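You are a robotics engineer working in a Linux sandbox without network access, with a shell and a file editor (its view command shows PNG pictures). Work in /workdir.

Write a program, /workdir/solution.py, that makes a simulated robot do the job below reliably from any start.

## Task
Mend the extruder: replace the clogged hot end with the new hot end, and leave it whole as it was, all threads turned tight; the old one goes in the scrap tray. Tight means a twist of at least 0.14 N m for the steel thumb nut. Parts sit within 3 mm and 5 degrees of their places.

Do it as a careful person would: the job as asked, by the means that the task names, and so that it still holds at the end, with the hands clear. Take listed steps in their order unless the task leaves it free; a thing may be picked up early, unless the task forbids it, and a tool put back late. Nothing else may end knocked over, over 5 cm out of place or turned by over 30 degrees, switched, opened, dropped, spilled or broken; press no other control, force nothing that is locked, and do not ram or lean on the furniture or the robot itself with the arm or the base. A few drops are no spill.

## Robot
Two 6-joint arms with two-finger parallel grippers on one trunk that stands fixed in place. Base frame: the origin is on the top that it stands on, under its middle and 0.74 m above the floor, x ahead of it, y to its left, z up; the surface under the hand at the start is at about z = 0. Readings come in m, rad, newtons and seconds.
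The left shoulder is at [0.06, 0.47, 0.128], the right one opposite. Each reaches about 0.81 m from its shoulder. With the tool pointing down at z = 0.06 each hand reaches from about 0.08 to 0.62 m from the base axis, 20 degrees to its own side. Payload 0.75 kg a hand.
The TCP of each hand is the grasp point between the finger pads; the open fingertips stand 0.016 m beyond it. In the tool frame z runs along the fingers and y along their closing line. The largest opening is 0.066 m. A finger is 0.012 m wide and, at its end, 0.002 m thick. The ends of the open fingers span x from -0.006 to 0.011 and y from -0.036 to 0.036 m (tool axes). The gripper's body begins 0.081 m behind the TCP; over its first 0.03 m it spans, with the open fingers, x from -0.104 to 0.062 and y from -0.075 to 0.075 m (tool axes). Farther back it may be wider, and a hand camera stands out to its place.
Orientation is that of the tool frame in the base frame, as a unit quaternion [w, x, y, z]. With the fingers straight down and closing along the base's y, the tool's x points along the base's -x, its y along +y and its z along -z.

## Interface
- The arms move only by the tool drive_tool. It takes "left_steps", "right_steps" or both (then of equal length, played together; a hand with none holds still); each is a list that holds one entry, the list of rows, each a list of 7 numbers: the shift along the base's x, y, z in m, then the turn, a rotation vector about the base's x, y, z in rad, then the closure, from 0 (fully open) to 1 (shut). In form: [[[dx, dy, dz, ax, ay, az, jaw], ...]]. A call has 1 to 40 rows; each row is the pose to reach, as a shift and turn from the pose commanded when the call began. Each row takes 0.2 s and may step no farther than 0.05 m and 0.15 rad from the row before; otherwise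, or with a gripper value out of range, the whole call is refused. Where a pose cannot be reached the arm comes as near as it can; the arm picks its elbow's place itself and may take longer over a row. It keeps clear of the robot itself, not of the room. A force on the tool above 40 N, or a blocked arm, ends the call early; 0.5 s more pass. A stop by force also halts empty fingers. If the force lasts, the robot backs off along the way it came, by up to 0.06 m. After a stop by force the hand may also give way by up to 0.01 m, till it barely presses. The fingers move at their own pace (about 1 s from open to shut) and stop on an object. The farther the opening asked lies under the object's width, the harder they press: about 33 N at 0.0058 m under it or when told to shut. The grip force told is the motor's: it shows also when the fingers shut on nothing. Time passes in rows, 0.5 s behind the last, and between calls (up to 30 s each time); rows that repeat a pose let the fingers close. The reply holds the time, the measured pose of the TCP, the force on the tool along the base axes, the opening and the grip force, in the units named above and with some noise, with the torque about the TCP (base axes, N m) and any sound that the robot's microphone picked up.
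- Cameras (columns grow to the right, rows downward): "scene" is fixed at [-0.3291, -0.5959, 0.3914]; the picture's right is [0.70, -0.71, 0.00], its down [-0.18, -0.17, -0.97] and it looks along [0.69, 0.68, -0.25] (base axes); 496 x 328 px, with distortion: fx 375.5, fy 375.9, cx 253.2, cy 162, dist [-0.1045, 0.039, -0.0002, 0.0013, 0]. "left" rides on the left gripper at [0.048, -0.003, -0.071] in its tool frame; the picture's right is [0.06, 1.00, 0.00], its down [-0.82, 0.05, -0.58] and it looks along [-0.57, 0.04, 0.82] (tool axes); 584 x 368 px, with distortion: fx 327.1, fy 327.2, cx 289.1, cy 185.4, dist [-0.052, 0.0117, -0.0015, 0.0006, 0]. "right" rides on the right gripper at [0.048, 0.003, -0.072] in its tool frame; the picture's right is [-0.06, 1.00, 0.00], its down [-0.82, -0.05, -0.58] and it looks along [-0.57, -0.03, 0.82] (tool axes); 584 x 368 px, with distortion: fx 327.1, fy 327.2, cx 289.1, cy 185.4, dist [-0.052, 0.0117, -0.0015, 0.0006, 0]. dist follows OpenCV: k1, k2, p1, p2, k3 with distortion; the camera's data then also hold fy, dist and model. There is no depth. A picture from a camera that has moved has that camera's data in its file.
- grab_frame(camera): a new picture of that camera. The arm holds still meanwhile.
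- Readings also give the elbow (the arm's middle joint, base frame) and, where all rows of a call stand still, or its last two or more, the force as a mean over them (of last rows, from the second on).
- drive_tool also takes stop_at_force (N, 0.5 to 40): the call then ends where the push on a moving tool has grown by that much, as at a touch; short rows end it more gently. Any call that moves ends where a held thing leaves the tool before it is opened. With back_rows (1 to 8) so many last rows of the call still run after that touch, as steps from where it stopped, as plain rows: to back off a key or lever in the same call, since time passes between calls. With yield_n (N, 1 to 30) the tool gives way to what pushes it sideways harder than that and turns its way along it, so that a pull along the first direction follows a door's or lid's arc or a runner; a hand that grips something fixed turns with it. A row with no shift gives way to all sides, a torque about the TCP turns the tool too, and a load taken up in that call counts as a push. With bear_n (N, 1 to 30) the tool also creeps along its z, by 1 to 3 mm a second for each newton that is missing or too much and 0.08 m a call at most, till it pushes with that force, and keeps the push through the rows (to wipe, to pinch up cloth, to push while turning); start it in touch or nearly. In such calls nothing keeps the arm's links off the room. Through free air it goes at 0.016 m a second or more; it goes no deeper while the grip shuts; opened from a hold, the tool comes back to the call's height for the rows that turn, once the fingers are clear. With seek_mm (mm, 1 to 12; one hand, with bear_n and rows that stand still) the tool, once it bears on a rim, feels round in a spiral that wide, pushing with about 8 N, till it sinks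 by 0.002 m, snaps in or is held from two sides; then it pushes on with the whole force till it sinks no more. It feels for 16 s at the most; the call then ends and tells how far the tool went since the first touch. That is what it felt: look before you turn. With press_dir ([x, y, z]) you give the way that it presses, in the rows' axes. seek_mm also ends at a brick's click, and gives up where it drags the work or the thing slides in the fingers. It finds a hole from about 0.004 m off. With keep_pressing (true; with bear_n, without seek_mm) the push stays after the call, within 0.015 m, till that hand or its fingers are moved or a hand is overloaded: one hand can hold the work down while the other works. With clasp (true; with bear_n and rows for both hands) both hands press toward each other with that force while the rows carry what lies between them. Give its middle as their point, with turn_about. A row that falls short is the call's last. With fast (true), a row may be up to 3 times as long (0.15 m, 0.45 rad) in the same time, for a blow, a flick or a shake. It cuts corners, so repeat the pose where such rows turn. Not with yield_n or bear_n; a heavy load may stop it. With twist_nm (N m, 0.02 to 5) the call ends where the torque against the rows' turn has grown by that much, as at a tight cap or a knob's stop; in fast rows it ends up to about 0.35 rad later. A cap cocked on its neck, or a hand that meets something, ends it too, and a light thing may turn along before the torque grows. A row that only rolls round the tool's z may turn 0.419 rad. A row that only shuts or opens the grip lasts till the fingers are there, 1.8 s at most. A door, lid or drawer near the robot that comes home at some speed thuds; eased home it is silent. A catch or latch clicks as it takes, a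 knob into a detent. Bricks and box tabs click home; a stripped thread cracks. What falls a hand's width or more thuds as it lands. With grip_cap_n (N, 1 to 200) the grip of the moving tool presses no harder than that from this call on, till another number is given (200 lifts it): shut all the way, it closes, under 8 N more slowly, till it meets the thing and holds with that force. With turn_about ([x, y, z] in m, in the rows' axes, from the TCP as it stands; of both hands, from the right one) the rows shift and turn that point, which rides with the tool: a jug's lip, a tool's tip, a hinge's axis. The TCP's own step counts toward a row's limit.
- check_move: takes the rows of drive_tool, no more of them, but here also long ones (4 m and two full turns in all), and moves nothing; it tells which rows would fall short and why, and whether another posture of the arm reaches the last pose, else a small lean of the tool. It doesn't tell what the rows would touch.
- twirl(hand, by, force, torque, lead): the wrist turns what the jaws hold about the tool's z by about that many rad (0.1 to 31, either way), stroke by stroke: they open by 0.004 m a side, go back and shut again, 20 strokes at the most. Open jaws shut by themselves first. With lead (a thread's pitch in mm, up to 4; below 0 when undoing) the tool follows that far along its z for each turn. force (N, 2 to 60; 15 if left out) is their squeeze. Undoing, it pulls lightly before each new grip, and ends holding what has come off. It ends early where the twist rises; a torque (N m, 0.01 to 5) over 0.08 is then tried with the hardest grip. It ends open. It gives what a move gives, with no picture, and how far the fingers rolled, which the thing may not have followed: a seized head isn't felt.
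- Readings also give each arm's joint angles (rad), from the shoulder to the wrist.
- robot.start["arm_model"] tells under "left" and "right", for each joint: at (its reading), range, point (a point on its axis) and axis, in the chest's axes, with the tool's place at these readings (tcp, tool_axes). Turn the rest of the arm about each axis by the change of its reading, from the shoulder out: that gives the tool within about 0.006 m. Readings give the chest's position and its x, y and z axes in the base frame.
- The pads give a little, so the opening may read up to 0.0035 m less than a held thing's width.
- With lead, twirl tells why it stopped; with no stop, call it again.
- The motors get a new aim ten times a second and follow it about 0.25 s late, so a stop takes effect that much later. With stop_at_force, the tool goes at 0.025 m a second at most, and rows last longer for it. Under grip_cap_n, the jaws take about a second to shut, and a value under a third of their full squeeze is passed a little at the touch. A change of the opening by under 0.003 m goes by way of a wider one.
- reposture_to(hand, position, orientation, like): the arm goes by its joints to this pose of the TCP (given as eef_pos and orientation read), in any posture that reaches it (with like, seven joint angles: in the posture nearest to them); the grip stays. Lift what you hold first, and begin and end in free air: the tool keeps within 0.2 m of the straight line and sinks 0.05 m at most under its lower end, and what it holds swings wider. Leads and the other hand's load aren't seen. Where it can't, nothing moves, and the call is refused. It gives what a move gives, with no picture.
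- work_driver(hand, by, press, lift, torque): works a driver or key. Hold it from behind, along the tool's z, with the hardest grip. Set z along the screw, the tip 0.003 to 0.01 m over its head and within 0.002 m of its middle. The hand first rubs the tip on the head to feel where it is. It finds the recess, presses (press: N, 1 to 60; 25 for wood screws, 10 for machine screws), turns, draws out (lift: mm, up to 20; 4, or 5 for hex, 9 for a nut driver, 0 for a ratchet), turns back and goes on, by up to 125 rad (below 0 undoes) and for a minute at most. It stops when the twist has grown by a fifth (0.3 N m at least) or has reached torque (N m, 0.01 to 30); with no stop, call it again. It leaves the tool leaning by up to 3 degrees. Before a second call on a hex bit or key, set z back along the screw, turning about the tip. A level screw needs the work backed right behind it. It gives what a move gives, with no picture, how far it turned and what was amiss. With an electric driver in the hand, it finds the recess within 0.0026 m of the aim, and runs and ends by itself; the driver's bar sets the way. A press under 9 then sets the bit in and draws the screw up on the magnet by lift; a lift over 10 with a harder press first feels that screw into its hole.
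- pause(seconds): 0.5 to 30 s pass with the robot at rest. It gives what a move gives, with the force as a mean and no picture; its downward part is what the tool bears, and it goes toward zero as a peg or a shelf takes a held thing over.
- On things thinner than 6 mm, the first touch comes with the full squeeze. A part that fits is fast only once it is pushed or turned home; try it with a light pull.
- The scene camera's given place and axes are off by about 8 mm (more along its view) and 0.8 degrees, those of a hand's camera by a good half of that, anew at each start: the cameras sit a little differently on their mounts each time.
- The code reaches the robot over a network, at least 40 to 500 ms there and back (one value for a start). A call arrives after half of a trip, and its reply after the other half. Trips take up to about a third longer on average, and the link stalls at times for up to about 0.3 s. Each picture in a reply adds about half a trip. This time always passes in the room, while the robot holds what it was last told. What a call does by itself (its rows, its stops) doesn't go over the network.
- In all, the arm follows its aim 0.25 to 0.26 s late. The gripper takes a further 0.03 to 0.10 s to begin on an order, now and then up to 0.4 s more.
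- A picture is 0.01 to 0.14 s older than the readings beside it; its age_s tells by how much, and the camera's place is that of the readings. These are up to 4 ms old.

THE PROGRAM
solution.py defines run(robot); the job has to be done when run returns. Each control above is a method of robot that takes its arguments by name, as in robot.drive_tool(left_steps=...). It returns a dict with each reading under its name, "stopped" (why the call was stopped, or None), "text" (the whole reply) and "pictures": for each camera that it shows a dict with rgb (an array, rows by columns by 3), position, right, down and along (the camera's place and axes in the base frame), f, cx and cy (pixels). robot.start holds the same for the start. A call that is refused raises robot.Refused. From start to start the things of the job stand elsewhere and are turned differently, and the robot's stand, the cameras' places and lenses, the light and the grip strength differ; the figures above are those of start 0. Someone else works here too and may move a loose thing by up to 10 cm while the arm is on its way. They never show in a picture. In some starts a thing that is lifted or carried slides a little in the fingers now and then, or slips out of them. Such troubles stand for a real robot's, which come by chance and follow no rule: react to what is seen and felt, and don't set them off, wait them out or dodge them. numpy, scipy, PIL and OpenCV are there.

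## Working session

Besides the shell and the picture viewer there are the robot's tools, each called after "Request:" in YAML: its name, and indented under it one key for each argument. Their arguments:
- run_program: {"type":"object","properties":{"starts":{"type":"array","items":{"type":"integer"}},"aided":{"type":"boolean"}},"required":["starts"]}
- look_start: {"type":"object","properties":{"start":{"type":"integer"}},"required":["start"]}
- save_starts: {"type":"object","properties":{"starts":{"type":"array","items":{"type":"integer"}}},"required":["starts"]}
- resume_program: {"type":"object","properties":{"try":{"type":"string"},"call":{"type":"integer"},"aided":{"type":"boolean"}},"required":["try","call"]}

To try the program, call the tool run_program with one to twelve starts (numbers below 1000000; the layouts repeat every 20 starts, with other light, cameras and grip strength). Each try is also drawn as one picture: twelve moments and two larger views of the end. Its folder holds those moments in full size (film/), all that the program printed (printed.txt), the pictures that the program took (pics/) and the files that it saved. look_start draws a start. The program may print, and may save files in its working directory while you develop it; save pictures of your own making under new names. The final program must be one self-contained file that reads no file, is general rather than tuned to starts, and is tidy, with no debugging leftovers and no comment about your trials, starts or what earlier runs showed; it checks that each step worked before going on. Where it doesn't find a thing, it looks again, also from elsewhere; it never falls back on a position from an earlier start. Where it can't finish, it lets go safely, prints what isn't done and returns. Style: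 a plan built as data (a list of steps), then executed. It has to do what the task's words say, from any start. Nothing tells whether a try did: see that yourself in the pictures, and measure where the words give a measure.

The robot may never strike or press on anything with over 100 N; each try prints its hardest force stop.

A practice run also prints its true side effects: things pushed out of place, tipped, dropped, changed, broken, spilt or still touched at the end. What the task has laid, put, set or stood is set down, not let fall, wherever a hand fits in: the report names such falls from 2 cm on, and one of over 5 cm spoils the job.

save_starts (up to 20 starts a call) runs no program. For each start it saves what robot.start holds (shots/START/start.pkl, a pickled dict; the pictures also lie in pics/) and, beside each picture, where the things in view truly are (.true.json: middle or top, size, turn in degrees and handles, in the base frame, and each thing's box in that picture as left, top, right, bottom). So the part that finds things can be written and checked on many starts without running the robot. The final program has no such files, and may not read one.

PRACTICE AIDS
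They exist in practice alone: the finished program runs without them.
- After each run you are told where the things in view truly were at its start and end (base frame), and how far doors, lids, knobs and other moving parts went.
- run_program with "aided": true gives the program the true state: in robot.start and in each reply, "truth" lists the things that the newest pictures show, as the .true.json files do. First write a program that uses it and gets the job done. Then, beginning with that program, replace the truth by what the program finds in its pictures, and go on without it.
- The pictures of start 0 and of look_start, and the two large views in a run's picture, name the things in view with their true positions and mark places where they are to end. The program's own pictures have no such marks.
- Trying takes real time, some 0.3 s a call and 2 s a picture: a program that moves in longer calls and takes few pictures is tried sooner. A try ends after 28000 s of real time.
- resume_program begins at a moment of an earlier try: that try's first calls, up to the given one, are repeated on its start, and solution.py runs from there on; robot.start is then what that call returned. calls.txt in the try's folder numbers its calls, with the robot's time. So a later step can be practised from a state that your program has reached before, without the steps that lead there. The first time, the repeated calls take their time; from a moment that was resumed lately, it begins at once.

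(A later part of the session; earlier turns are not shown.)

```bash
cd /workdir; cat src/g_way.py
```

```text
# ---------------------------------------------------------------- finding room for the hands

BACK = pose([0, 0, -45 * MM])                  # from a grip to where the hand looks at the part first
SIGHT = unit([-0.42, 0, 1])                    # a line from the camera, in the tool's axes, that the fingers leave free
WIDE_BERTH = 15 * MM
CLUTTER = 65 * MM                              # how high an unknown thing on the table is taken to be
RUNG, CEILING = 12.5 * MM, 340 * MM            # the hand rises in such steps, and no higher
SLANTS = [([(0, 0.7)] * 2, WIDE_BERTH),        # how far toward its shoulder it may go for each unit of rise
          ([(0, 0.7, -0.7, 2)] * 2, WIDE_BERTH / 3)]


@lru_cache(None)
def gripper_points(opening_mm):
    """Points on the gripper, in the tool's frame, and how far each has to keep from things."""
    h = opening_mm / 2
    boxes = [((-27, 27), (-76, 76), (-115, -81)), ((-38, 31), (-23, 23), (-160, -92)),
             ((-114, -35), (-23, 23), (-140, -94)), ((25, 64), (-11, 11), (-96, -66)),
             ((-28, 27), (h + 4, h + 30), (-81, -40)), ((-28, 27), (-h - 30, -h - 4), (-81, -40))]
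    points = np.vstack([cloud(fingers(opening_mm * MM)[::2], 3 * MM), cloud([board(*box, HIDDEN) for box in boxes], 9 * MM)])
    return points, np.clip(0.11 * (15 * MM - points[:, 2]), 0, 9 * MM) + 1.5 * MM


def clearance(scene, hand, q, opening, but=(), berth=0.0):
    """The room round the arm and its load at these joint angles, as a multiple of what is needed."""
    tool, (shoulder, elbow, wrist) = hand.tool(q), hand.skeleton(q)
    points, margins = gripper_points(round(opening / MM))
    if hand.load and hand.load not in but:
        load = carry(hand.load.pose, hand.load.points[::3])
        points, margins = np.vstack([points, load]), np.r_[margins, np.full(len(load), 1.5 * MM)]
    points = carry(tool, points)
    upper = elbow - shoulder
    along = np.clip((points - shoulder) @ upper / (upper @ upper), 0, 1)
    gaps = np.minimum(np.linalg.norm(points - shoulder - along[:, None] * upper, axis=1) - 45 * MM, points[:, 2])
    bones = np.vstack([np.linspace(elbow, wrist, 8), np.linspace(wrist, carry(tool, [0, 0, -0.17]), 2)])
    gaps, thickness = np.r_[gaps, bones[:, 2] - 45 * MM], np.r_[np.zeros(len(points)), np.full(len(bones), 45 * MM)]
    points, margins = np.vstack([points, bones]), np.r_[margins, np.full(len(bones), 8 * MM)]
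    for thing in scene.things:
        if thing.pose is not None and thing.holder is None and thing not in but:
            gaps = np.minimum(gaps, thing.gap(points, reach=thickness + 35 * MM) - thickness)
    if berth and scene.room is not None:
        gaps = np.minimum(gaps, np.maximum(points[:, 2] - CLUTTER, scene.room_at(points)))
    return float((gaps / (scene.caution * margins + berth)).min())


@lru_cache(None)
def clears(part, grip):
    """Whether the open fingers can come to this grip without meeting the part itself."""
    points = carry(grip.pose, gripper_points(round(grip.opening / MM))[0])
    points = np.vstack([points - back * grip.pose[:3, 2] for back in (0, 15 * MM, 30 * MM)])
    return min(solid.gap(points).min() for solid in part.solids) > 2 * MM


def route(scene, hand, goal, but=()):
    """Joint angles that lead up, across and down to the goal, no higher and no more slanted than needed; or None."""
    ends = hand.q, goal
    lowest = min(hand.tool(q)[2, 3] for q in ends)

    def room(q, berth=0.0):
        return clearance(scene, hand, q, hand.opening, but, berth)

    @lru_cache(None)
    def tightest(end):
        return min(room(ends[end]) - 0.2, 1.0), min(hand.chain.ease(ends[end]), 0.0) - 0.03

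    @lru_cache(None)
    def leg(end, slant, rung):
        T = hand.tool(ends[end])
        rise = lowest + rung * RUNG - T[2, 3]
        if rise <= 0:
            return [ends[end]]
        below, (least_room, least_ease) = leg(end, slant, rung - 1), tightest(end)
        inward = unit((hand.skeleton(ends[end])[0] - T[:3, 3]) * [1, 1, 0])
        q = below and hand.joints(shifted(T, rise * (UP + slant * inward)), below[-1], least_ease)
        return below + [q] if q is not None and room(q) >= least_room else None

    @lru_cache(None)
    def in_the_open(end, slant, rung, berth):
        return leg(end, slant, rung) is not None and room(leg(end, slant, rung)[-1], berth) >= 1

    for slants, berth in ((slants, berth) for group, berth in SLANTS for slants in product(*group)):
        for rung in range(0, int(max(CEILING - lowest, 0) / RUNG) + 1, 2):
            if all(in_the_open(end, slants[end], rung, berth) for end in (1, 0)):
                up, down = (leg(end, slants[end], rung) for end in (0, 1))
                far = norm(hand.tool(up[-1])[:3, 3] - hand.tool(down[-1])[:3, 3])
                across = np.linspace(up[-1], down[-1], 2 + int(max(far / 0.02, np.abs(down[-1] - up[-1]).max() / 0.12)))
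                if all(room(q, berth) >= 1 for q in across[np.argsort(np.abs(np.linspace(-1, 1, len(across))))]):
                    return up[1:] + list(across[1:]) + down[-2::-1]
    return None


def has_way(scene, hand, T, but=()):
    goal = hand.joints(T)
    return goal is not None and route(scene, hand, goal, but) is not None


def has_way_out(scene, hand, part, T, grip):
    """Whether the hand could carry the part off, once it has taken it from T in this grip."""
    laden = copy(hand)
    laden.load, laden.opening = copy(part), grip.width
    laden.load.pose, laden.q = inverse(grip.pose), hand.joints(shifted(T, part.first_lift(T) * UP) @ grip.pose)
    return laden.q is not None and has_way(scene, laden, parking(scene, hand), [part])


def make_way(scene, hand):
    for other in scene.hands:
        if other is not hand:
            park(scene, other)


def permitted(scene, hand, near, T):
    """Whether the robot lets the hand go to the pose near and from there to T, with a little to spare."""
    make_way(scene, hand)
    inward = unit(hand.skeleton(hand.q)[0] * [1, 1, 0] - T[:3, 3])
    first = hand.joints(near)
    last = None if first is None else hand.joints(shifted(T, 3 * MM * inward), first, -0.05)
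    return last is not None and not hand.meets_robot([*np.linspace(hand.q, first, 9)[1:], last])


def travel(scene, hand, T):
    """Takes the hand to the pose T, after the other one has made way."""
    make_way(scene, hand)
    goal = hand.joints(T)
    path = None if goal is None else route(scene, hand, goal)
    #DEV note('travel', hand.side, show(T)[:3], None if path is None else (len(path), round(max(hand.tool(q)[2, 3] for q in path), 3)))
    if path is None:
        raise Trouble("there is no free way for the " + hand.side + " hand")
    hand.follow(path)


def overhead(scene, hand, x, y, z, yaw=0):
    """A pose with the fingers down, in the base frame and mirrored for the right hand."""
    return scene.calibration.base() @ place_mm(x, hand.outward * y, z, hand.outward * yaw) @ pose(axes=DOWN)


def parking(scene, hand):
    return overhead(scene, hand, 250, 400, 310)


def park(scene, hand):
    if not hand.parked:
        path = route(scene, hand, hand.joints(parking(scene, hand)))
        if path is None:
            raise Trouble("the " + hand.side + " hand cannot make way")
        hand.follow(path)
        hand.parked = True


def strain(hand, q):
    """How awkward a posture is: far out, close in, or near the wrist's stops."""
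    shoulder, _, wrist = hand.skeleton(q)
    reach = norm(wrist - shoulder)
    return (2 * reach + 25 * max(reach - 0.53, 0) + 15 * max(0.25 - reach, 0) + 0.2 * abs(q[3])
            + 3 * max(0.7 - q[4], q[4] - 2.0, 0) + 2 * max(abs(q[5]) - 2.6, 0) + 8 * max(0.15 - hand.chain.ease(q), 0))


def clear_of_table(scene, tool, grip):
    """Whether the hand, at this pose of the tool, comes from above and keeps clear of the table."""
    points, margins = gripper_points(round(grip.opening / MM))
    return tool[2, 2] < -0.3 and (points @ tool[2, :3] + tool[2, 3] >= scene.caution * margins).all()


def stance(scene, hand, part, T, grip, held=None):
    """What it costs to have the part at T in this grip, to come and go; infinite where there is no room."""
    T = shifted(T, -min(carry(T, part.points)[:, 2].min(), 0.0) * UP)
    tool = T @ grip.pose if held is None else shifted(T @ inverse(held), 3 * MM * UP)
    q = hand.joints(tool) if clear_of_table(scene, tool, grip) else None
    if q is None:
        return np.inf
    rooms = []
    above = shifted(tool, part.headroom(T) * UP)
    for other, opening in ((tool, grip.opening), (tool @ BACK, FULL_OPENING), (above, grip.opening)):
        near = hand.joints(other, q, 0.04 * scene.caution * (held is None))
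        rooms.append(0 if near is None else clearance(scene, hand, near, opening, [part]))
        if rooms[-1] < 1:
            return np.inf
    turn = 0.0 if held is None else np.abs(q - hand.q)[3:].sum()
    return grip.cost + strain(hand, q) + 0.1 * turn + 4 * abs(tool[2, 1]) - sum(min(room, 2.5) for room in rooms) / 2


def onward_costs(scene, part, grips, ends):
    """For each hand and grip, the least cost of the poses where the part may go; these may be None for any."""
    return {(hand, grip): 0.0 if ends is None else min((stance(scene, hand, part, T, grip) for T in ends), default=np.inf)
            for hand in scene.hands for grip in grips}


def grips_at(scene, part, at, onward):
    """The ways to take the part from there, the best first; each is a cost, a hand, the part's pose and a grip."""
    choices = [(cost + stance(scene, hand, part, T, grip), hand, T, grip)
               for (hand, grip), cost in onward.items() if cost < np.inf for T in part.turned(at)]
    return sorted((choice for choice in choices if choice[0] < np.inf), key=lambda choice: choice[0])


def open_grips(scene, part, choices):
    """Those of the first of these ways for which the hand can come and go."""
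    tried = []
    for hand, T, grip in choices:
        tried.append(hand)
        if (tried.count(hand) <= 10 and has_way(scene, hand, T @ grip.pose @ BACK)
                and has_way_out(scene, hand, part, T, grip)):
            yield hand, T, grip


def best_grip(scene, part, onward):
    choices = (choice[1:] for choice in grips_at(scene, part, part.pose, onward)[:60])
    choices = ((hand, T, grip) for hand, T, grip in choices if permitted(scene, hand, T @ grip.pose @ BACK, T @ grip.pose))
    return next(open_grips(scene, part, choices), None)


def spots_to_grip_anew(scene, part, onward):
    """Free spots from which the part can be taken in a grip that leads on; those that leave more choice come first."""
    rated = ((grips_at(scene, part, T, onward), T) for T in free_spots(scene, part, part.holder, part.rests[0]))
    rated = ((np.mean([choice[0] for choice in choices[:4]]) - 0.15 * min(len(choices), 20), T)
             for choices, T in rated if len(choices) >= (6 if part.round else 1))
    while True:
        batch = sorted(islice(rated, 24), key=lambda spot: spot[0])
        if not batch:
            return
        yield from (T for _, T in batch[:12] if any(open_grips(scene, part, T, onward)))


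def turning_grips(scene, part, T, rest):
    """The side grips in which the part can be taken from T and set down in this rest."""
    starts, end = [shifted(P, MM * UP) for P in part.turned(T)], part.on_table(rest)
    return [grip for grip in part.side_grips if clear_of_table(scene, end @ grip.pose, grip)
            and any(clear_of_table(scene, P @ grip.pose, grip) for P in starts) and clears(part, grip)]


def first_finite(costs, count):
    return list(islice(filter(np.isfinite, costs), count))


def can_be_turned(scene, part, T, rests):
    """Whether there are several ways to take the part from T toward one of these rests."""
    grips = [grip for rest in rests for grip in turning_grips(scene, part, T, rest)]
    costs = (stance(scene, hand, part, P, grip) for hand, grip, P in product(scene.hands, grips, part.turned(T)))
    return len(first_finite(costs, 4)) == 4


def turning_costs(scene, part, rest):
    """For each hand and side grip in which the part can be taken, what it costs to set it down in this rest."""
    grips = turning_grips(scene, part, part.pose, rest)
    choices = grips_at(scene, part, part.pose, onward_costs(scene, part, grips, None))
    spots = {hand: list(islice(free_spots(scene, part, hand, rest), 36)) for hand in scene.hands}
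    return {(hand, grip): min(first_finite((stance(scene, hand, part, T, grip) for T in spots[hand]), 4), default=np.inf)
            for hand, grip in list(dict.fromkeys(choice[1::2] for choice in choices))[:40]}


def best_place(scene, part, poses, enough=60):
    """Of the first of these poses that the held part can be brought to, the one that suits best."""
    hand = part.holder
    choices = ((stance(scene, hand, part, T, part.grip, part.pose), T) for T in poses)
    choices = (choice for choice in choices if choice[0] < np.inf)
    for _ in range(4):
        for _, T in sorted(islice(choices, enough), key=lambda choice: choice[0])[:4]:
            tool = T @ inverse(part.pose)
            above = shifted(tool, part.headroom(T) * UP)
            if has_way(scene, hand, above) and permitted(scene, hand, above, tool):
                return T
    raise Trouble("there is no room to put the " + part.name)


def free_spots(scene, part, hand, rest):
    """Poses for the part in this rest on the bare table, out of the way of the other work; the handiest come first."""
    half = norm(part.box[1] - part.box[0]) / 2
    cells = CELLS[::4, ::4][scene.room[::4, ::4] > 25 * MM]
    reach = np.linalg.norm((cells - hand.skeleton(hand.q)[0])[:, :2], axis=1)
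    cells, reach = cells[(reach > 0.2) & (reach < 0.5)], reach[(reach > 0.2) & (reach < 0.5)]
    costs = np.linalg.norm(cells, axis=1) + 0.8 * np.abs(reach - 0.36)
    others = [thing for thing in scene.things if thing.pose is not None and thing is not part]
    for thing in others:
        wanted = half + (70 if thing is scene.stand or thing.name == "new hot end" else 45) * MM
        away = KDTree(carry(thing.where(), thing.points)[:, :2]).query(cells[:, :2], distance_upper_bound=wanted)[0]
        costs += 4 * np.maximum(wanted - away, 0)
    for cell in cells[np.argsort(costs)][:400]:
        for T in (turn @ part.on_table(rest) for turn in TURNS[::2]):
            T = shifted(T, (cell - carry(T, part.middle)) * [1, 1, 0])
            points = carry(T, part.points[::5])
            if scene.room_at(points).min() > 15 * MM and min(thing.gap(points).min() for thing in others) > 28 * MM:
                yield T


def places_in_tray(scene, part):
    """Poses for a hot end that lies on the floor of the tray."""
    for x, y in ((0, 0), (22, 0), (-22, 0), (0, 18), (0, -18)):
        for T in (turn @ part.on_table(part.rests[0]) for turn in TURNS):
            T = shifted(T, np.array([x, y, 4]) * MM - carry(T, part.middle) * [1, 1, 0])
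            if (np.abs(carry(T, part.points)[:, :2]).max(0) < np.array([64, 44]) * MM).all():
                yield scene.tray.pose @ T


def viewpoint(target, yaw, pitch, distance, hand):
    """The tool's pose from which its camera sees the target, in front of the fingertips."""
    axes = place_mm(0, 0, 0, yaw, pitch)[:3, :3] @ DOWN
    return pose(target - axes @ (hand.mount()[:3, 3] + distance * SIGHT), axes)


def viewpoints(scene, points, distance, but=()):
    """The hands and poses from which these points are best seen, the best first."""
    choices = []
    for hand in scene.hands:
        for yaw, pitch in ((yaw, pitch) for yaw in range(0, 360, 45) for pitch in (0, 15, -20)):
            T = viewpoint(points.mean(0), yaw, pitch, distance, hand)
            q = hand.joints(T)
            if q is not None and clearance(scene, hand, q, FULL_OPENING, berth=WIDE_BERTH) >= 1:
                view = hand.imagine(q)
                shown = view.in_sight(points, scene.bodies(view, but)).mean()
                choices.append((strain(hand, q) - 6 * shown + 0.05 * np.abs(q - hand.q).sum() + 0.4 * hand.parked, hand, T))
    return [choice[1:] for choice in sorted(choices, key=lambda choice: choice[0])]
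```

```bash
cd /workdir; cat src/i_steps.py
```

```text
# ---------------------------------------------------------------- taking and putting

NEARBY = [(0, 0), (0, 0), (1.3, 0), (-1.3, 0), (0, 1.3), (0, -1.3), (1.8, 1.8), (-1.8, -1.8), (1.8, -1.8), (-1.8, 1.8)]


def close_on(hand, part, grip):
    hand.set_opening(0)
    if abs(hand.opening - grip.width) > max(3 * MM, 0.09 * grip.width):
        raise Trouble("the fingers haven't got the " + part.name)


def take_hold(hand, part, grip):
    part.pose, part.holder, part.grip, hand.load = inverse(hand.tool()) @ part.pose, hand, grip, part


def slide_to(hand, T, enough):
    """Moves the held part up or down its seat toward the tool's pose T, and eases it sideways wherever it sticks.

    Tells whether it came near enough.
    """
    back = np.sign(hand.tool()[2, 3] - T[2, 3]) * MM
    for shift in NEARBY[1:] * 2:
        goal = shifted(T, 1.5 * MM * np.r_[shift, 0])
        if any(shift):
            hand.straight(shifted(goal, (hand.tool()[2, 3] + back - goal[2, 3]) * UP), free=False)
        if hand.creep(goal, 8.5 * MM, 5 * MM) < enough:
            return True
        #DEV note('sticks', shift)
    return False


def reach_for(scene, part, onward):
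    """Brings a hand before the part and looks at it, till it lies still there; gives the hand and the grip."""
    for _ in range(5):
        if not part.found:
            find(scene, part)
        choice = best_grip(scene, part, onward)
        if choice is None:
            return None
        hand, part.pose, grip = choice
        #DEV note('best grip', part.name, hand.side, show(part.pose @ grip.pose))
        before = part.pose @ grip.pose
        travel(scene, hand, before @ BACK)
        if check_on(scene, hand, part) and norm(between(before, part.pose @ grip.pose) / spread(7, 10)) < 1:
            return hand, grip
    raise Trouble("the " + part.name + " is not where it was seen")


def pick_up(scene, part, onward):
    """Grips the part and lifts it clear; tells whether there was room for a hand."""
    choice = reach_for(scene, part, onward)
    if choice is None:
        return False
    hand, grip = choice
    T, rise = part.pose @ grip.pose, part.first_lift(part.pose)
    hand.set_opening(grip.opening)
    hand.settle(T @ BACK, PAD, 1.5 * MM, 3)
    if hand.creep(T @ pose([0, 0, -4 * MM]), 6 * MM) > 7 * MM:
        raise Trouble("the fingers met something beside the " + part.name)
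    hand.settle(T, PAD, 0.7 * MM, 5)
    close_on(hand, part, grip)
    take_hold(hand, part, grip)
    above = shifted(hand.tool(), rise * UP)
    if not slide_to(hand, above, 8 * MM):
        slide_to(hand, shifted(T, -9 * MM * UP), 12.5 * MM)
        release(scene, part)
        raise Trouble("the " + part.name + " sticks")
    hand.straight(above)
    look_in_hand(scene, part)
    return True


def back_off(hand, opening):
    hand.set_opening(opening)
    hand.straight(hand.tool() @ BACK)


def release(scene, part):
    """Lets go of the part where it rests, draws back and checks that it is still there."""
    hand = part.holder
    hand.relax()
    hand.let_go()
    back_off(hand, part.grip.opening)
    if not check_on(scene, hand, part):
        part.lose()
        find(scene, part)


def set_down(scene, part, T):
    """Lowers the held part to the pose T, till it rests there with a light push, and lets go."""
    hand = part.holder
    travel(scene, hand, shifted(T, 18 * MM * UP) @ inverse(part.pose))
    look_in_hand(scene, part)
    hand.settle(shifted(T, 6 * MM * UP) @ inverse(part.pose), PAD, 2 * MM, 2)
    left = hand.creep(shifted(T, -7 * MM * UP) @ inverse(part.pose), 4.5 * MM, 4 * MM)
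    #DEV note('set down', part.name, 'height', round(left / MM - 7, 1))
    if left > 16 * MM:
        raise Trouble("the " + part.name + " doesn't come to rest where it should")
    release(scene, part)


def set_aside(scene, part):
    """Sets the held part down on a free spot, as nearly upright as the grip allows."""
    def suits(T, better):
        return not better or (stance(scene, part.holder, part, T, part.grip, part.pose) < np.inf
                              and can_be_turned(scene, part, T, better))

    spots = (T for number, rest in enumerate(part.ways_to_rest())
             if clear_of_table(scene, shifted(part.on_table(rest), 3 * MM * UP) @ inverse(part.pose), part.grip)
             for T in islice(free_spots(scene, part, part.holder, rest), 300 if number else 1200)
             if suits(T, part.rests[:number]))
    set_down(scene, part, best_place(scene, part, spots, 8 if part.grip in part.side_grips else 16))


def stand_up(scene, part):
    """Finds the part if it is lost, and turns it upright if it has tumbled; that may take several grips."""
    for _ in range(6):
        if not part.found:
            find(scene, part)
        if not (part.grip in part.side_grips if part.holder else part.tumbled()):
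            return
        if not (part.holder or any(pick_up(scene, part, turning_costs(scene, part, rest))
                                   for rest in part.ways_to_rest())):
            part.lose()
            break
        set_aside(scene, part)
    raise Trouble("the " + part.name + " cannot be turned upright")


def fetch(scene, part, ends):
    """Ends with the part in a grip that suits one of these poses; if need be, it is first moved to a free spot."""
    for _ in range(4):
        onward = onward_costs(scene, part, part.grips, ends)
        if not (part.holder or pick_up(scene, part, onward)
                or pick_up(scene, part, onward_costs(scene, part, part.spare_grips, None))):
            part.found = False
            break
        if ends is None or part.grip in part.grips and part.swing() < 12 * DEG and any(
                stance(scene, part.holder, part, T, part.grip, part.pose) < np.inf for T in ends):
            return
        set_down(scene, part, best_place(scene, part, spots_to_grip_anew(scene, part, onward), 3))
    raise Trouble("no hand can get at the " + part.name)


def enter(scene, part, seat, depth):
    """Brings the held part over its seat and lets the studs or the hole take it, by up to this depth."""
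    hand, entry, held = part.holder, part.box[0, 2] * UP, part.pose
    arms = carry(held, part.points) - PAD
    dip = np.linalg.norm(arms[:, ::2], axis=1).max() + (arms @ held[:3, 2]).min()     # were it to swing on the way

    def over(height, shift=(0, 0)):
        return shifted(seat, np.r_[shift, 0] * MM + (part.rise + height) * UP) @ inverse(part.pose)

    def look_again():
        view = hand.look()
        scene.sight_stand(view)
        if not look_in_hand(scene, part, view):
            set_aside(scene, part)
            raise Trouble("the " + part.name + " doesn't lie right in the fingers")
        if norm(np.cross(held[:3, 2], part.pose[:3, 2])) > 7 * DEG:
            raise Trouble("the " + part.name + " has swung in the fingers")

    high = (over(15 * MM + share * dip) for share in (0.7, 0.35))
    travel(scene, hand, next((T for T in high if has_way(scene, hand, T)), over(15 * MM)))
    look_again()
    hand.settle(over(8 * MM), carry(part.pose, entry), 1.5 * MM)
    for shift in NEARBY:
        look_again()
        hand.settle(over(3 * MM, shift), carry(part.pose, entry), 0.4 * MM)
        hand.lean(seat[2, 3] + part.rise - depth - part.where()[2, 3])
        #DEV note('enter', part.name, shift, mmdeg(part.off_seat()))
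        if part.off_seat()[2] < part.rise - 3 * MM:
            return
        hand.lean(depth)
        hand.straight(over(7 * MM))
    raise Trouble("the " + part.name + " doesn't find its seat")


def seated(part):
    off = part.off_seat()
    #DEV note('off seat', part.name, mmdeg(off))
    return part.found and not part.holder and norm(off[:3]) < 2.2 * MM and norm(off[3:]) < 3.5 * DEG


# ---------------------------------------------------------------- the nuts

STROKE = 5.4                   # rad; nearly all that the wrist can roll
PITCH = 0.7 * MM
BESIDE_MOTOR = 25.5 * MM       # the opening at which the fingers pass between a nut and the motor
SNUG = 0.11                    # N m; a twist that tells that the nut is down
FIRM = (0.24, 0.22, 0.2, 0.18, 0.16)    # N m; the job asks for 0.14, and the most that the fingers can give is taken


def round_nut(hand, part, height, roll):
    """The tool's pose with the pads round a nut at this height over its seat, and the wrist rolled so far."""
    T = shifted(part.seat, height * UP) @ part.grips[0].pose
    q = hand.joints(T) if hand.joints(T) is not None else hand.joints(T @ place_mm(0, 0, 0, 90))
    if q is None:
        return None
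    yaw = heading(hand.tool(q)[:3, 0]) - heading(T[:3, 0]) + q[5] - roll
    return shifted(part.seat, height * UP) @ pose(axes=rot(yaw * UP)) @ part.grips[0].pose


def nut_hand(scene, part):
    """The hand that reaches this nut's stud with the least strain."""
    def cost(hand):
        T = round_nut(hand, part, 30 * MM, 0.0)
        q = None if T is None else hand.joints(T)
        return np.inf if q is None else strain(hand, q)
    return min(scene.hands, key=cost)


def come_to_nut(scene, part, roll):
    """Puts the open fingers round a nut that is on its stud; gives the hand and the nut's height."""
    hand = nut_hand(scene, part)
    travel(scene, hand, round_nut(hand, part, 38 * MM, roll))
    if not (check_on(scene, hand, part) and part.near_seat()):
        raise Trouble("the " + part.name + " is not seen on its stud")
    height = max(part.off_seat()[2], 0.0) if part.off_seat()[2] > 1.2 * MM else 0.0
    hand.set_opening(BESIDE_MOTOR)
    hand.settle(round_nut(hand, part, height + 13 * MM, roll), PAD, 0.8 * MM, 6)
    if hand.creep(round_nut(hand, part, height + 2 * MM, roll)) > 5 * MM:
        raise Trouble("the fingers met something beside the " + part.name)
    hand.settle(round_nut(hand, part, height, roll), PAD, 0.7 * MM, 4)
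    return hand, height


def grip_again(hand, part, height, roll):
    """Opens the fingers a little, rolls the wrist back and grips the nut anew."""
    hand.set_opening(BESIDE_MOTOR)
    if norm((carry(hand.tool(), PAD) - part.seat[:3, 3])[:2]) > 1.8 * MM:
        hand.settle(round_nut(hand, part, height + 2 * MM, hand.q[5]), PAD, MM, 3)
    hand.spin(hand.aim[5] - roll, PAD)
    hand.settle(round_nut(hand, part, height, roll), PAD, 1.3 * MM, 4)
    close_on(hand, part, part.grips[0])


def comes_off(hand):
    """Whether the nut in the fingers follows a light pull; if not, the pull is taken back."""
    aim = hand.aim
    behind = hand.lean(8 * MM)
    #DEV note('pull', round(behind / MM, 1))
    if behind > 6.9 * MM:
        hand.send([aim])
    return behind <= 6.9 * MM


def unscrew(scene, part):
    """Turns the nut off its stud, and ends holding it."""
    hand, height = come_to_nut(scene, part, STROKE / 2)
    close_on(hand, part, part.grips[0])
    scene.untouched = False
    for _ in range(16):
        rise = PITCH * STROKE / (2 * np.pi) * (height < 4.2 * MM)
        hand.spin(STROKE, PAD, rise)
        height += rise
        part.pose = shifted(part.seat, height * UP)
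        if height > 3.8 * MM and comes_off(hand):
            grip = part.grips[0]
            part.pose = hand.tool() @ inverse(grip.pose)
            take_hold(hand, part, grip)
            hand.straight(shifted(hand.tool(), 16 * MM * UP))
            if not look_in_hand(scene, part):
                raise Trouble("the " + part.name + " doesn't lie right in the fingers")
            return
        grip_again(hand, part, height, STROKE / 2)
    raise Trouble("the " + part.name + " doesn't come off")


def start_thread(scene, part):
    """Sets the held nut on its stud and turns it till the thread has taken it; gives the hand."""
    hand = part.holder
    wanted = round_nut(hand, part, 20 * MM, -STROKE / 2) @ part.pose
    enter(scene, part, part.seat @ pose(axes=rot(heading(wanted[:3, 0]) * UP)), 9 * MM)
    middle, height = part.pose[:3, 3], part.off_seat()[2]
    hand.let_go()
    for _ in range(4):
        hand.spin(-STROKE, middle, -PITCH)
        if not comes_off(hand):
            hand.relax()
            return hand
        hand.lean(-9 * MM)
        hand.relax()
        grip_again(hand, part, height, -STROKE / 2)
        middle = PAD
    raise Trouble("the thread doesn't take the " + part.name)


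def turn_till(hand, part, height, angle, twist, step=0.38):
    """Grips the nut anew and turns it on by up to this angle; tells whether it resisted with this twist."""
    grip_again(hand, part, height, -STROKE / 2)
    resisted = not hand.spin(-angle, PAD, -PITCH * angle / (2 * np.pi) * (height > 0), step, twist_nm=twist)
    #DEV note('turn', part.name, angle, twist, resisted, round(hand.q[5] + STROKE / 2, 2), hand.opening)
    hand.relax()
    return resisted and hand.opening > part.grips[0].width - 1.2 * MM


def screw_down(hand, part, height):
    """Runs the nut down its thread and makes it tight; tells whether a firm twist was reached twice over."""
    part.pose = part.seat
    for twist in FIRM:
        for _ in range(12):
            if turn_till(hand, part, height, STROKE, SNUG):
                break
            height = max(height - PITCH * STROKE / (2 * np.pi), 0.0)
        else:
            return False
        height = 0.0
        if turn_till(hand, part, height, 1.0, twist) and turn_till(hand, part, height, 1.0, twist, 0.2):
            #DEV note('tightened', part.name, twist)
            return True
    return False


# ---------------------------------------------------------------- the steps of the job

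def off_the_extruder(part):
    return part.found and not part.holder and part.centre()[2] < 45 * MM and norm(part.centre()[:2]) > 50 * MM


def take_off_nut(scene, name):
    part = scene.parts[name]
    stand_up(scene, part)
    if not part.holder and part.near_seat():
        unscrew(scene, part)
    take_off(scene, name)


def take_off(scene, name):
    part = scene.parts[name]
    stand_up(scene, part)
    if not off_the_extruder(part):
        fetch(scene, part, None)
        set_aside(scene, part)
    if not off_the_extruder(part):
        raise Trouble("the " + name + " is not on the table")


def in_tray(scene, part):
    local = carry(inverse(scene.tray.pose) @ part.where(), part.points)
    return part.found and not part.holder and (np.abs(local).max(0) < np.array([78, 58, 45]) * MM).all()


def scrap(scene, name):
    part = scene.parts[name]
    stand_up(scene, part)
    if not part.holder:
        find(scene, scene.tray)
    if not in_tray(scene, part):
        fetch(scene, part, list(places_in_tray(scene, part)))
        for _ in range(3):
            T, before = best_place(scene, part, places_in_tray(scene, part)), scene.tray.pose
            travel(scene, part.holder, shifted(T, part.headroom(T) * UP) @ inverse(part.pose))
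            if not spot(scene, part.holder.look(), scene.tray):
                raise Trouble("the tray is not where it was")
            if norm(between(before, scene.tray.pose) / spread(8, 8)) < 1:
                break
        set_down(scene, part, best_place(scene, part, places_in_tray(scene, part)))
    if not in_tray(scene, part):
        raise Trouble("the " + name + " is not in the tray")


def put_on(scene, name):
    part = scene.parts[name]
    stand_up(scene, part)
    if not seated(part):
        fetch(scene, part, part.turned(part.seat))
        seat = best_place(scene, part, part.turned(part.seat))
        enter(scene, part, seat, 8 * MM)
        if not slide_to(part.holder, shifted(seat, -9 * MM * UP) @ inverse(part.pose), 12.5 * MM):
            raise Trouble("the " + name + " sticks above its seat")
        release(scene, part)
    if not seated(part):
        raise Trouble("the " + name + " doesn't sit right")
    part.pose = part.seat


def put_on_nut(scene, name):
    part = scene.parts[name]
    stand_up(scene, part)
    if not part.holder and part.near_seat():
        hand, height = come_to_nut(scene, part, -STROKE / 2)
    else:
        fetch(scene, part, part.turned(part.seat)[::6])
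        hand, height = start_thread(scene, part), 3.5 * MM
    tight = screw_down(hand, part, height)
    back_off(hand, BESIDE_MOTOR)
    if not (check_on(scene, hand, part) and seated(part)):
        raise Trouble("the " + name + " is not down on the motor unit")
    if not tight:
        raise Trouble("the " + name + " is not tight")
    part.pose = part.seat


def clear_hands(scene):
    for hand in scene.hands:
        park(scene, hand)


PLAN = [("find the extruder", find_extruder),
        ("calibrate the right hand", calibrate, "right"),
        ("calibrate the left hand", calibrate, "left"),
        ("find the tray and the new hot end", survey),
        ("take off the right nut", take_off_nut, "right nut"),
        ("take off the left nut", take_off_nut, "left nut"),
        ("take off the motor unit", take_off, "motor unit"),
        ("take off the clamp plate", take_off, "clamp plate"),
        ("lay the clogged hot end in the scrap tray", scrap, "clogged hot end"),
        ("put in the new hot end", put_on, "new hot end"),
        ("put on the clamp plate", put_on, "clamp plate"),
        ("put on the motor unit", put_on, "motor unit"),
        ("screw on the right nut", put_on_nut, "right nut"),
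        ("screw on the left nut", put_on_nut, "left nut"),
        ("take the hands away", clear_hands)]
CAUTION = (1, 1, 0.7, 0.7, 0.5, 0.5, 0.35)     # the share of its usual margins that the hand keeps in each attempt at a step


def get_clear(scene):
    """After trouble, lifts a held part off whatever it touches, and draws empty fingers back."""
    for hand in scene.hands:
        if hand.parked:
            continue
        hand.relax()
        part = hand.load
        if part:
            rise = part.rise + 10 * MM - part.off_seat()[2] if part.near_seat() else 15 * MM
            above = shifted(hand.tool(), rise * UP)
            q = hand.joints(above, hand.q)
            hemmed_in = q is None or clearance(scene, hand, q, hand.opening, [part]) < 1
            if hemmed_in and not part.near_seat() or slide_to(hand, above, 8 * MM):
                continue
            hand.relax()
            hand.let_go().lose()
        if clearance(scene, hand, hand.q, hand.opening, berth=WIDE_BERTH) < 1 or hand.closure == 1:
            back_off(hand, min(max(hand.opening + 7 * MM * (hand.closure == 1), BESIDE_MOTOR), FULL_OPENING))


def safely(action, *arguments):
    """Runs the action; gives what went wrong, or None."""
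    try:
        action(*arguments)
    except Exception as trouble:
        #DEV report(action, trouble, arguments[0].robot.n)
        return str(trouble)
    return None


def empty_hands(scene):
    for hand in scene.hands:
        if hand.load:
            set_aside(scene, hand.load)


def let_down(hand):
    """Lowers the held part right where it is, till it touches, and lets go."""
    part = hand.load
    height = carry(part.where(), part.points)[:, 2].min()
    hand.creep(shifted(hand.tool(), -(height + 5 * MM) * UP), 4.5 * MM)
    hand.relax()
    hand.let_go()
    back_off(hand, part.grip.opening)


def give_up(scene):
    safely(empty_hands, scene)
    for hand in scene.hands:
        if hand.load:
            safely(let_down, hand)
        safely(park, scene, hand)


def run(robot):
    #DEV robot = Tape(robot)
    scene = Scene(robot)
    for number, (title, action, *arguments) in enumerate(PLAN):
        #DEV note('=====', title, robot.n); keep(scene, number)
        for attempt, scene.caution in enumerate(CAUTION):
            trouble = safely(action, scene, *arguments)
            if trouble is None:
                break
            if safely(get_clear, scene):
                safely(get_clear, scene)
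            if attempt in (2, 4):
                safely(empty_hands, scene)
        else:
            give_up(scene)
            print("Stopped, because " + trouble + ". Not done: " + "; ".join(step[0] for step in PLAN[number:]) + ".")
            return
    print("The extruder is mended.")
```

```bash
cd /workdir; cat dev/dry.py; grep -n "alike" src/*.py; grep -n "def meets_robot" -A14 src/e_arm.py; grep -n "rehearse" -r src dev/*.py
```

```text
"""dry.py SEED0 N RUN..: the real planner on the real maps, without vision or physics, with random moves of loose things"""
exec(open('/workdir/dev/env.py').read())
import os,traceback
V=os.environ.get('V');PM=float(os.environ.get('PM',0.3))
LOG=[]
def note(*a):
    if V and a[0] not in ('   settle','   creep'): print(*a)
def keep(*a): pass
def report(action,trouble,n):
    LOG.append('T:'+str(trouble)[:60])
    if V or not isinstance(trouble,Trouble): print('TROUBLE',action.__name__,trouble);traceback.print_exc() if not isinstance(trouble,Trouble) else 0
def _send(self,aims,closure=None,**o):
    self.closure,self.parked=self.closure if closure is None else closure,False
    self.aim=self.q=aims[-1];self.sag=np.zeros(6);self.commanded=self.chain.forward(self.q)[0];self.force=np.zeros(3)
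    if closure is not None: self.opening=FULL_OPENING*(1-closure)
    self.robot.n+=1
    return True
Hand.send=_send
Hand.look=lambda self: None
Hand.rehearse=lambda self,aims: True
_creep=Hand.creep
def creep(self,T,slack=0,step=0):
    p=self.load
    if p:
        low=carry(T@p.pose,p.points)[:,2].min();P=T@p.pose
        floor=p.seat[2,3]-P[2,3] if norm((P-p.seat)[:2,3])<8*MM else -low+(4*MM if 'clog' in p.name else 0)
        if floor>0: self.straight(shifted(T,floor*UP));return floor
    self.straight(T);return 0.0
Hand.creep=creep
Hand.lean=lambda self,rise:(self.straight(shifted(self.tool(),rise*UP)),0.0)[1]
def close_on(hand,part,grip): hand.set_opening(0);hand.opening=grip.width
def look_in_hand(*a): return True
Scene.sight_stand=lambda *a: True
def comes_off(hand): return SC.step<6
def screw_down(hand,part,h): part.pose=part.seat;return True
def find(scene,thing): thing.found=True;thing.fallen=False
def disturb(scene,part):
    if part.near_seat() or part in scene.moved or part.name.startswith('clog') or scene.step in(4,5,6,7) and part is not scene.tray: return
    scene.moved.append(part)
    if RNG.random()>PM: return
    for _ in range(200):
        a,d=RNG.uniform(0,7),RNG.uniform(.04,.1);T=shifted(part.pose,d*np.array([np.cos(a),np.sin(a),0]));P=carry(T,part.points[::3])
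        if scene.room_at(P).min()>0 or part is scene.tray or part.name=='new hot end':
            if min(t.gap(P).min() for t in scene.things if t is not part and t.pose is not None and not t.holder)>10*MM and P[:,0].min()>-.4:
                part.pose=T;LOG.append('moved %s (%d,%d)'%(part.name[:5],*(part.centre()[:2]/MM)));return
def check_on(scene,hand,part):
    hand.set_opening(FULL_OPENING)
    if part.near_seat(): part.pose=part.seat@pose(axes=rot(part.round*heading(part.pose[:3,0])*UP))
    elif sys._getframe(1).f_code.co_name=='reach_for': disturb(scene,part)
    else: LOG.append('%s:%s(%d,%d)'%(part.name[:5],hand.side[0],*(part.centre()[:2]/MM)))
    return True
def spot(scene,view,thing): disturb(scene,thing);return True
def dry(r,seed):
    global SC,RNG
    K0,K1=map(int,os.environ.get('K','4,15').split(','));SC=sc=known(r,K0);RNG=np.random.default_rng(seed);sc.moved=[];sc.robot.n=0;LOG.clear();t=time.time()
    if sc.wall.pose is None: sc.wall.pose=pose([.435,0,0])
    for h in sc.hands: h.commanded=h.chain.forward(h.q)[0];h.aim=h.q;h.force=np.zeros(3)
    def marked(k,f):
        def g(scene,*a): scene.step=k;return f(scene,*a)
        g.__name__=f.__name__;return g
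    G=globals();full=G['PLAN'];G['PLAN']=[(p[0],marked(k,p[1]),*p[2:]) for k,p in enumerate(full)][K0:K1];S=G['Scene'];G['Scene']=lambda robot: sc;G['Tape']=lambda r:r
    out=[];G['print']=print if V else lambda *a,**k: out.append(' '.join(map(str,a)))
    try: run(sc.robot)
    finally: G['PLAN']=full;G['Scene']=S;del G['print']
    ok='mended' in ''.join(out[-1:]);tr=[l for l in LOG if l[0]=='T']
    print(r,seed,'ok' if ok else 'FAIL','%ds'%(time.time()-t),len(tr),' '.join(LOG) if (tr or not ok or os.environ.get('A')) else '',[o[:200] for o in out[:-1]] or '',flush=True)
if __name__=='__main__':
    for k in range(int(sys.argv[2])):
        for r in sys.argv[3:]: dry(r,int(sys.argv[1])+k)
src/f_scene.py:352:        alike = self.likeness(view, thing, T, others)[0]
src/f_scene.py:353:        #DEV note('match', thing.name, getattr(view, 'n', ''), mmdeg(fit.twist), 'sd', mmdeg(np.sqrt(np.diag(fit.covariance))), 'share %.2f' % fit.share, fit.count, 'alike %.2f' % alike)
src/f_scene.py:354:        return fit.count * (fit.share > 0.45 and fit.count >= 20 and alike > (0.45 if thing.holder else 0.6)), T
src/f_scene.py:380:                alike, shown = self.likeness(view, thing, T, others)
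src/f_scene.py:383:                tried.append((alike * np.sqrt(shown) - 0.4 * away, view, T))
191:    def meets_robot(self, aims):
192-        """Whether the arm, which keeps clear of the robot by itself, would stop short of the last of these angles."""
193-        text = self.robot.check_move(**self.rows(aims))["text"]
194-        return " %d (" % len(aims) in text and "robot's body" in text
195-
196-    def send(self, aims, closure=None, **options):
197-        """Commands these joint angles, one set to a row; tells whether all were run or an option stopped them."""
198-        self.closure, self.parked = self.closure if closure is None else closure, False
199-        for first in range(0, len(aims), 40):
200-            reply = self.read(self.robot.drive_tool(**self.rows(aims[first:first + 40]), **options))
201-            stop = reply["stopped"] or ("out of reach" if "out of reach" in reply["text"] else "")
202-            self.aim = self.q - self.sag if stop else aims[first:first + 40][-1]
203-            self.commanded = self.chain.forward(self.aim + self.sag)[0]
204-            if self.load and ("left the tool" in stop or self.opening < self.load.grip.width - 6 * MM):
205-                part = self.let_go()
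dev/dry.py:20:Hand.rehearse=lambda self,aims: True
dev/inject.py:1:# ---- practice only: lets go of parts on purpose, to rehearse the recovery
```

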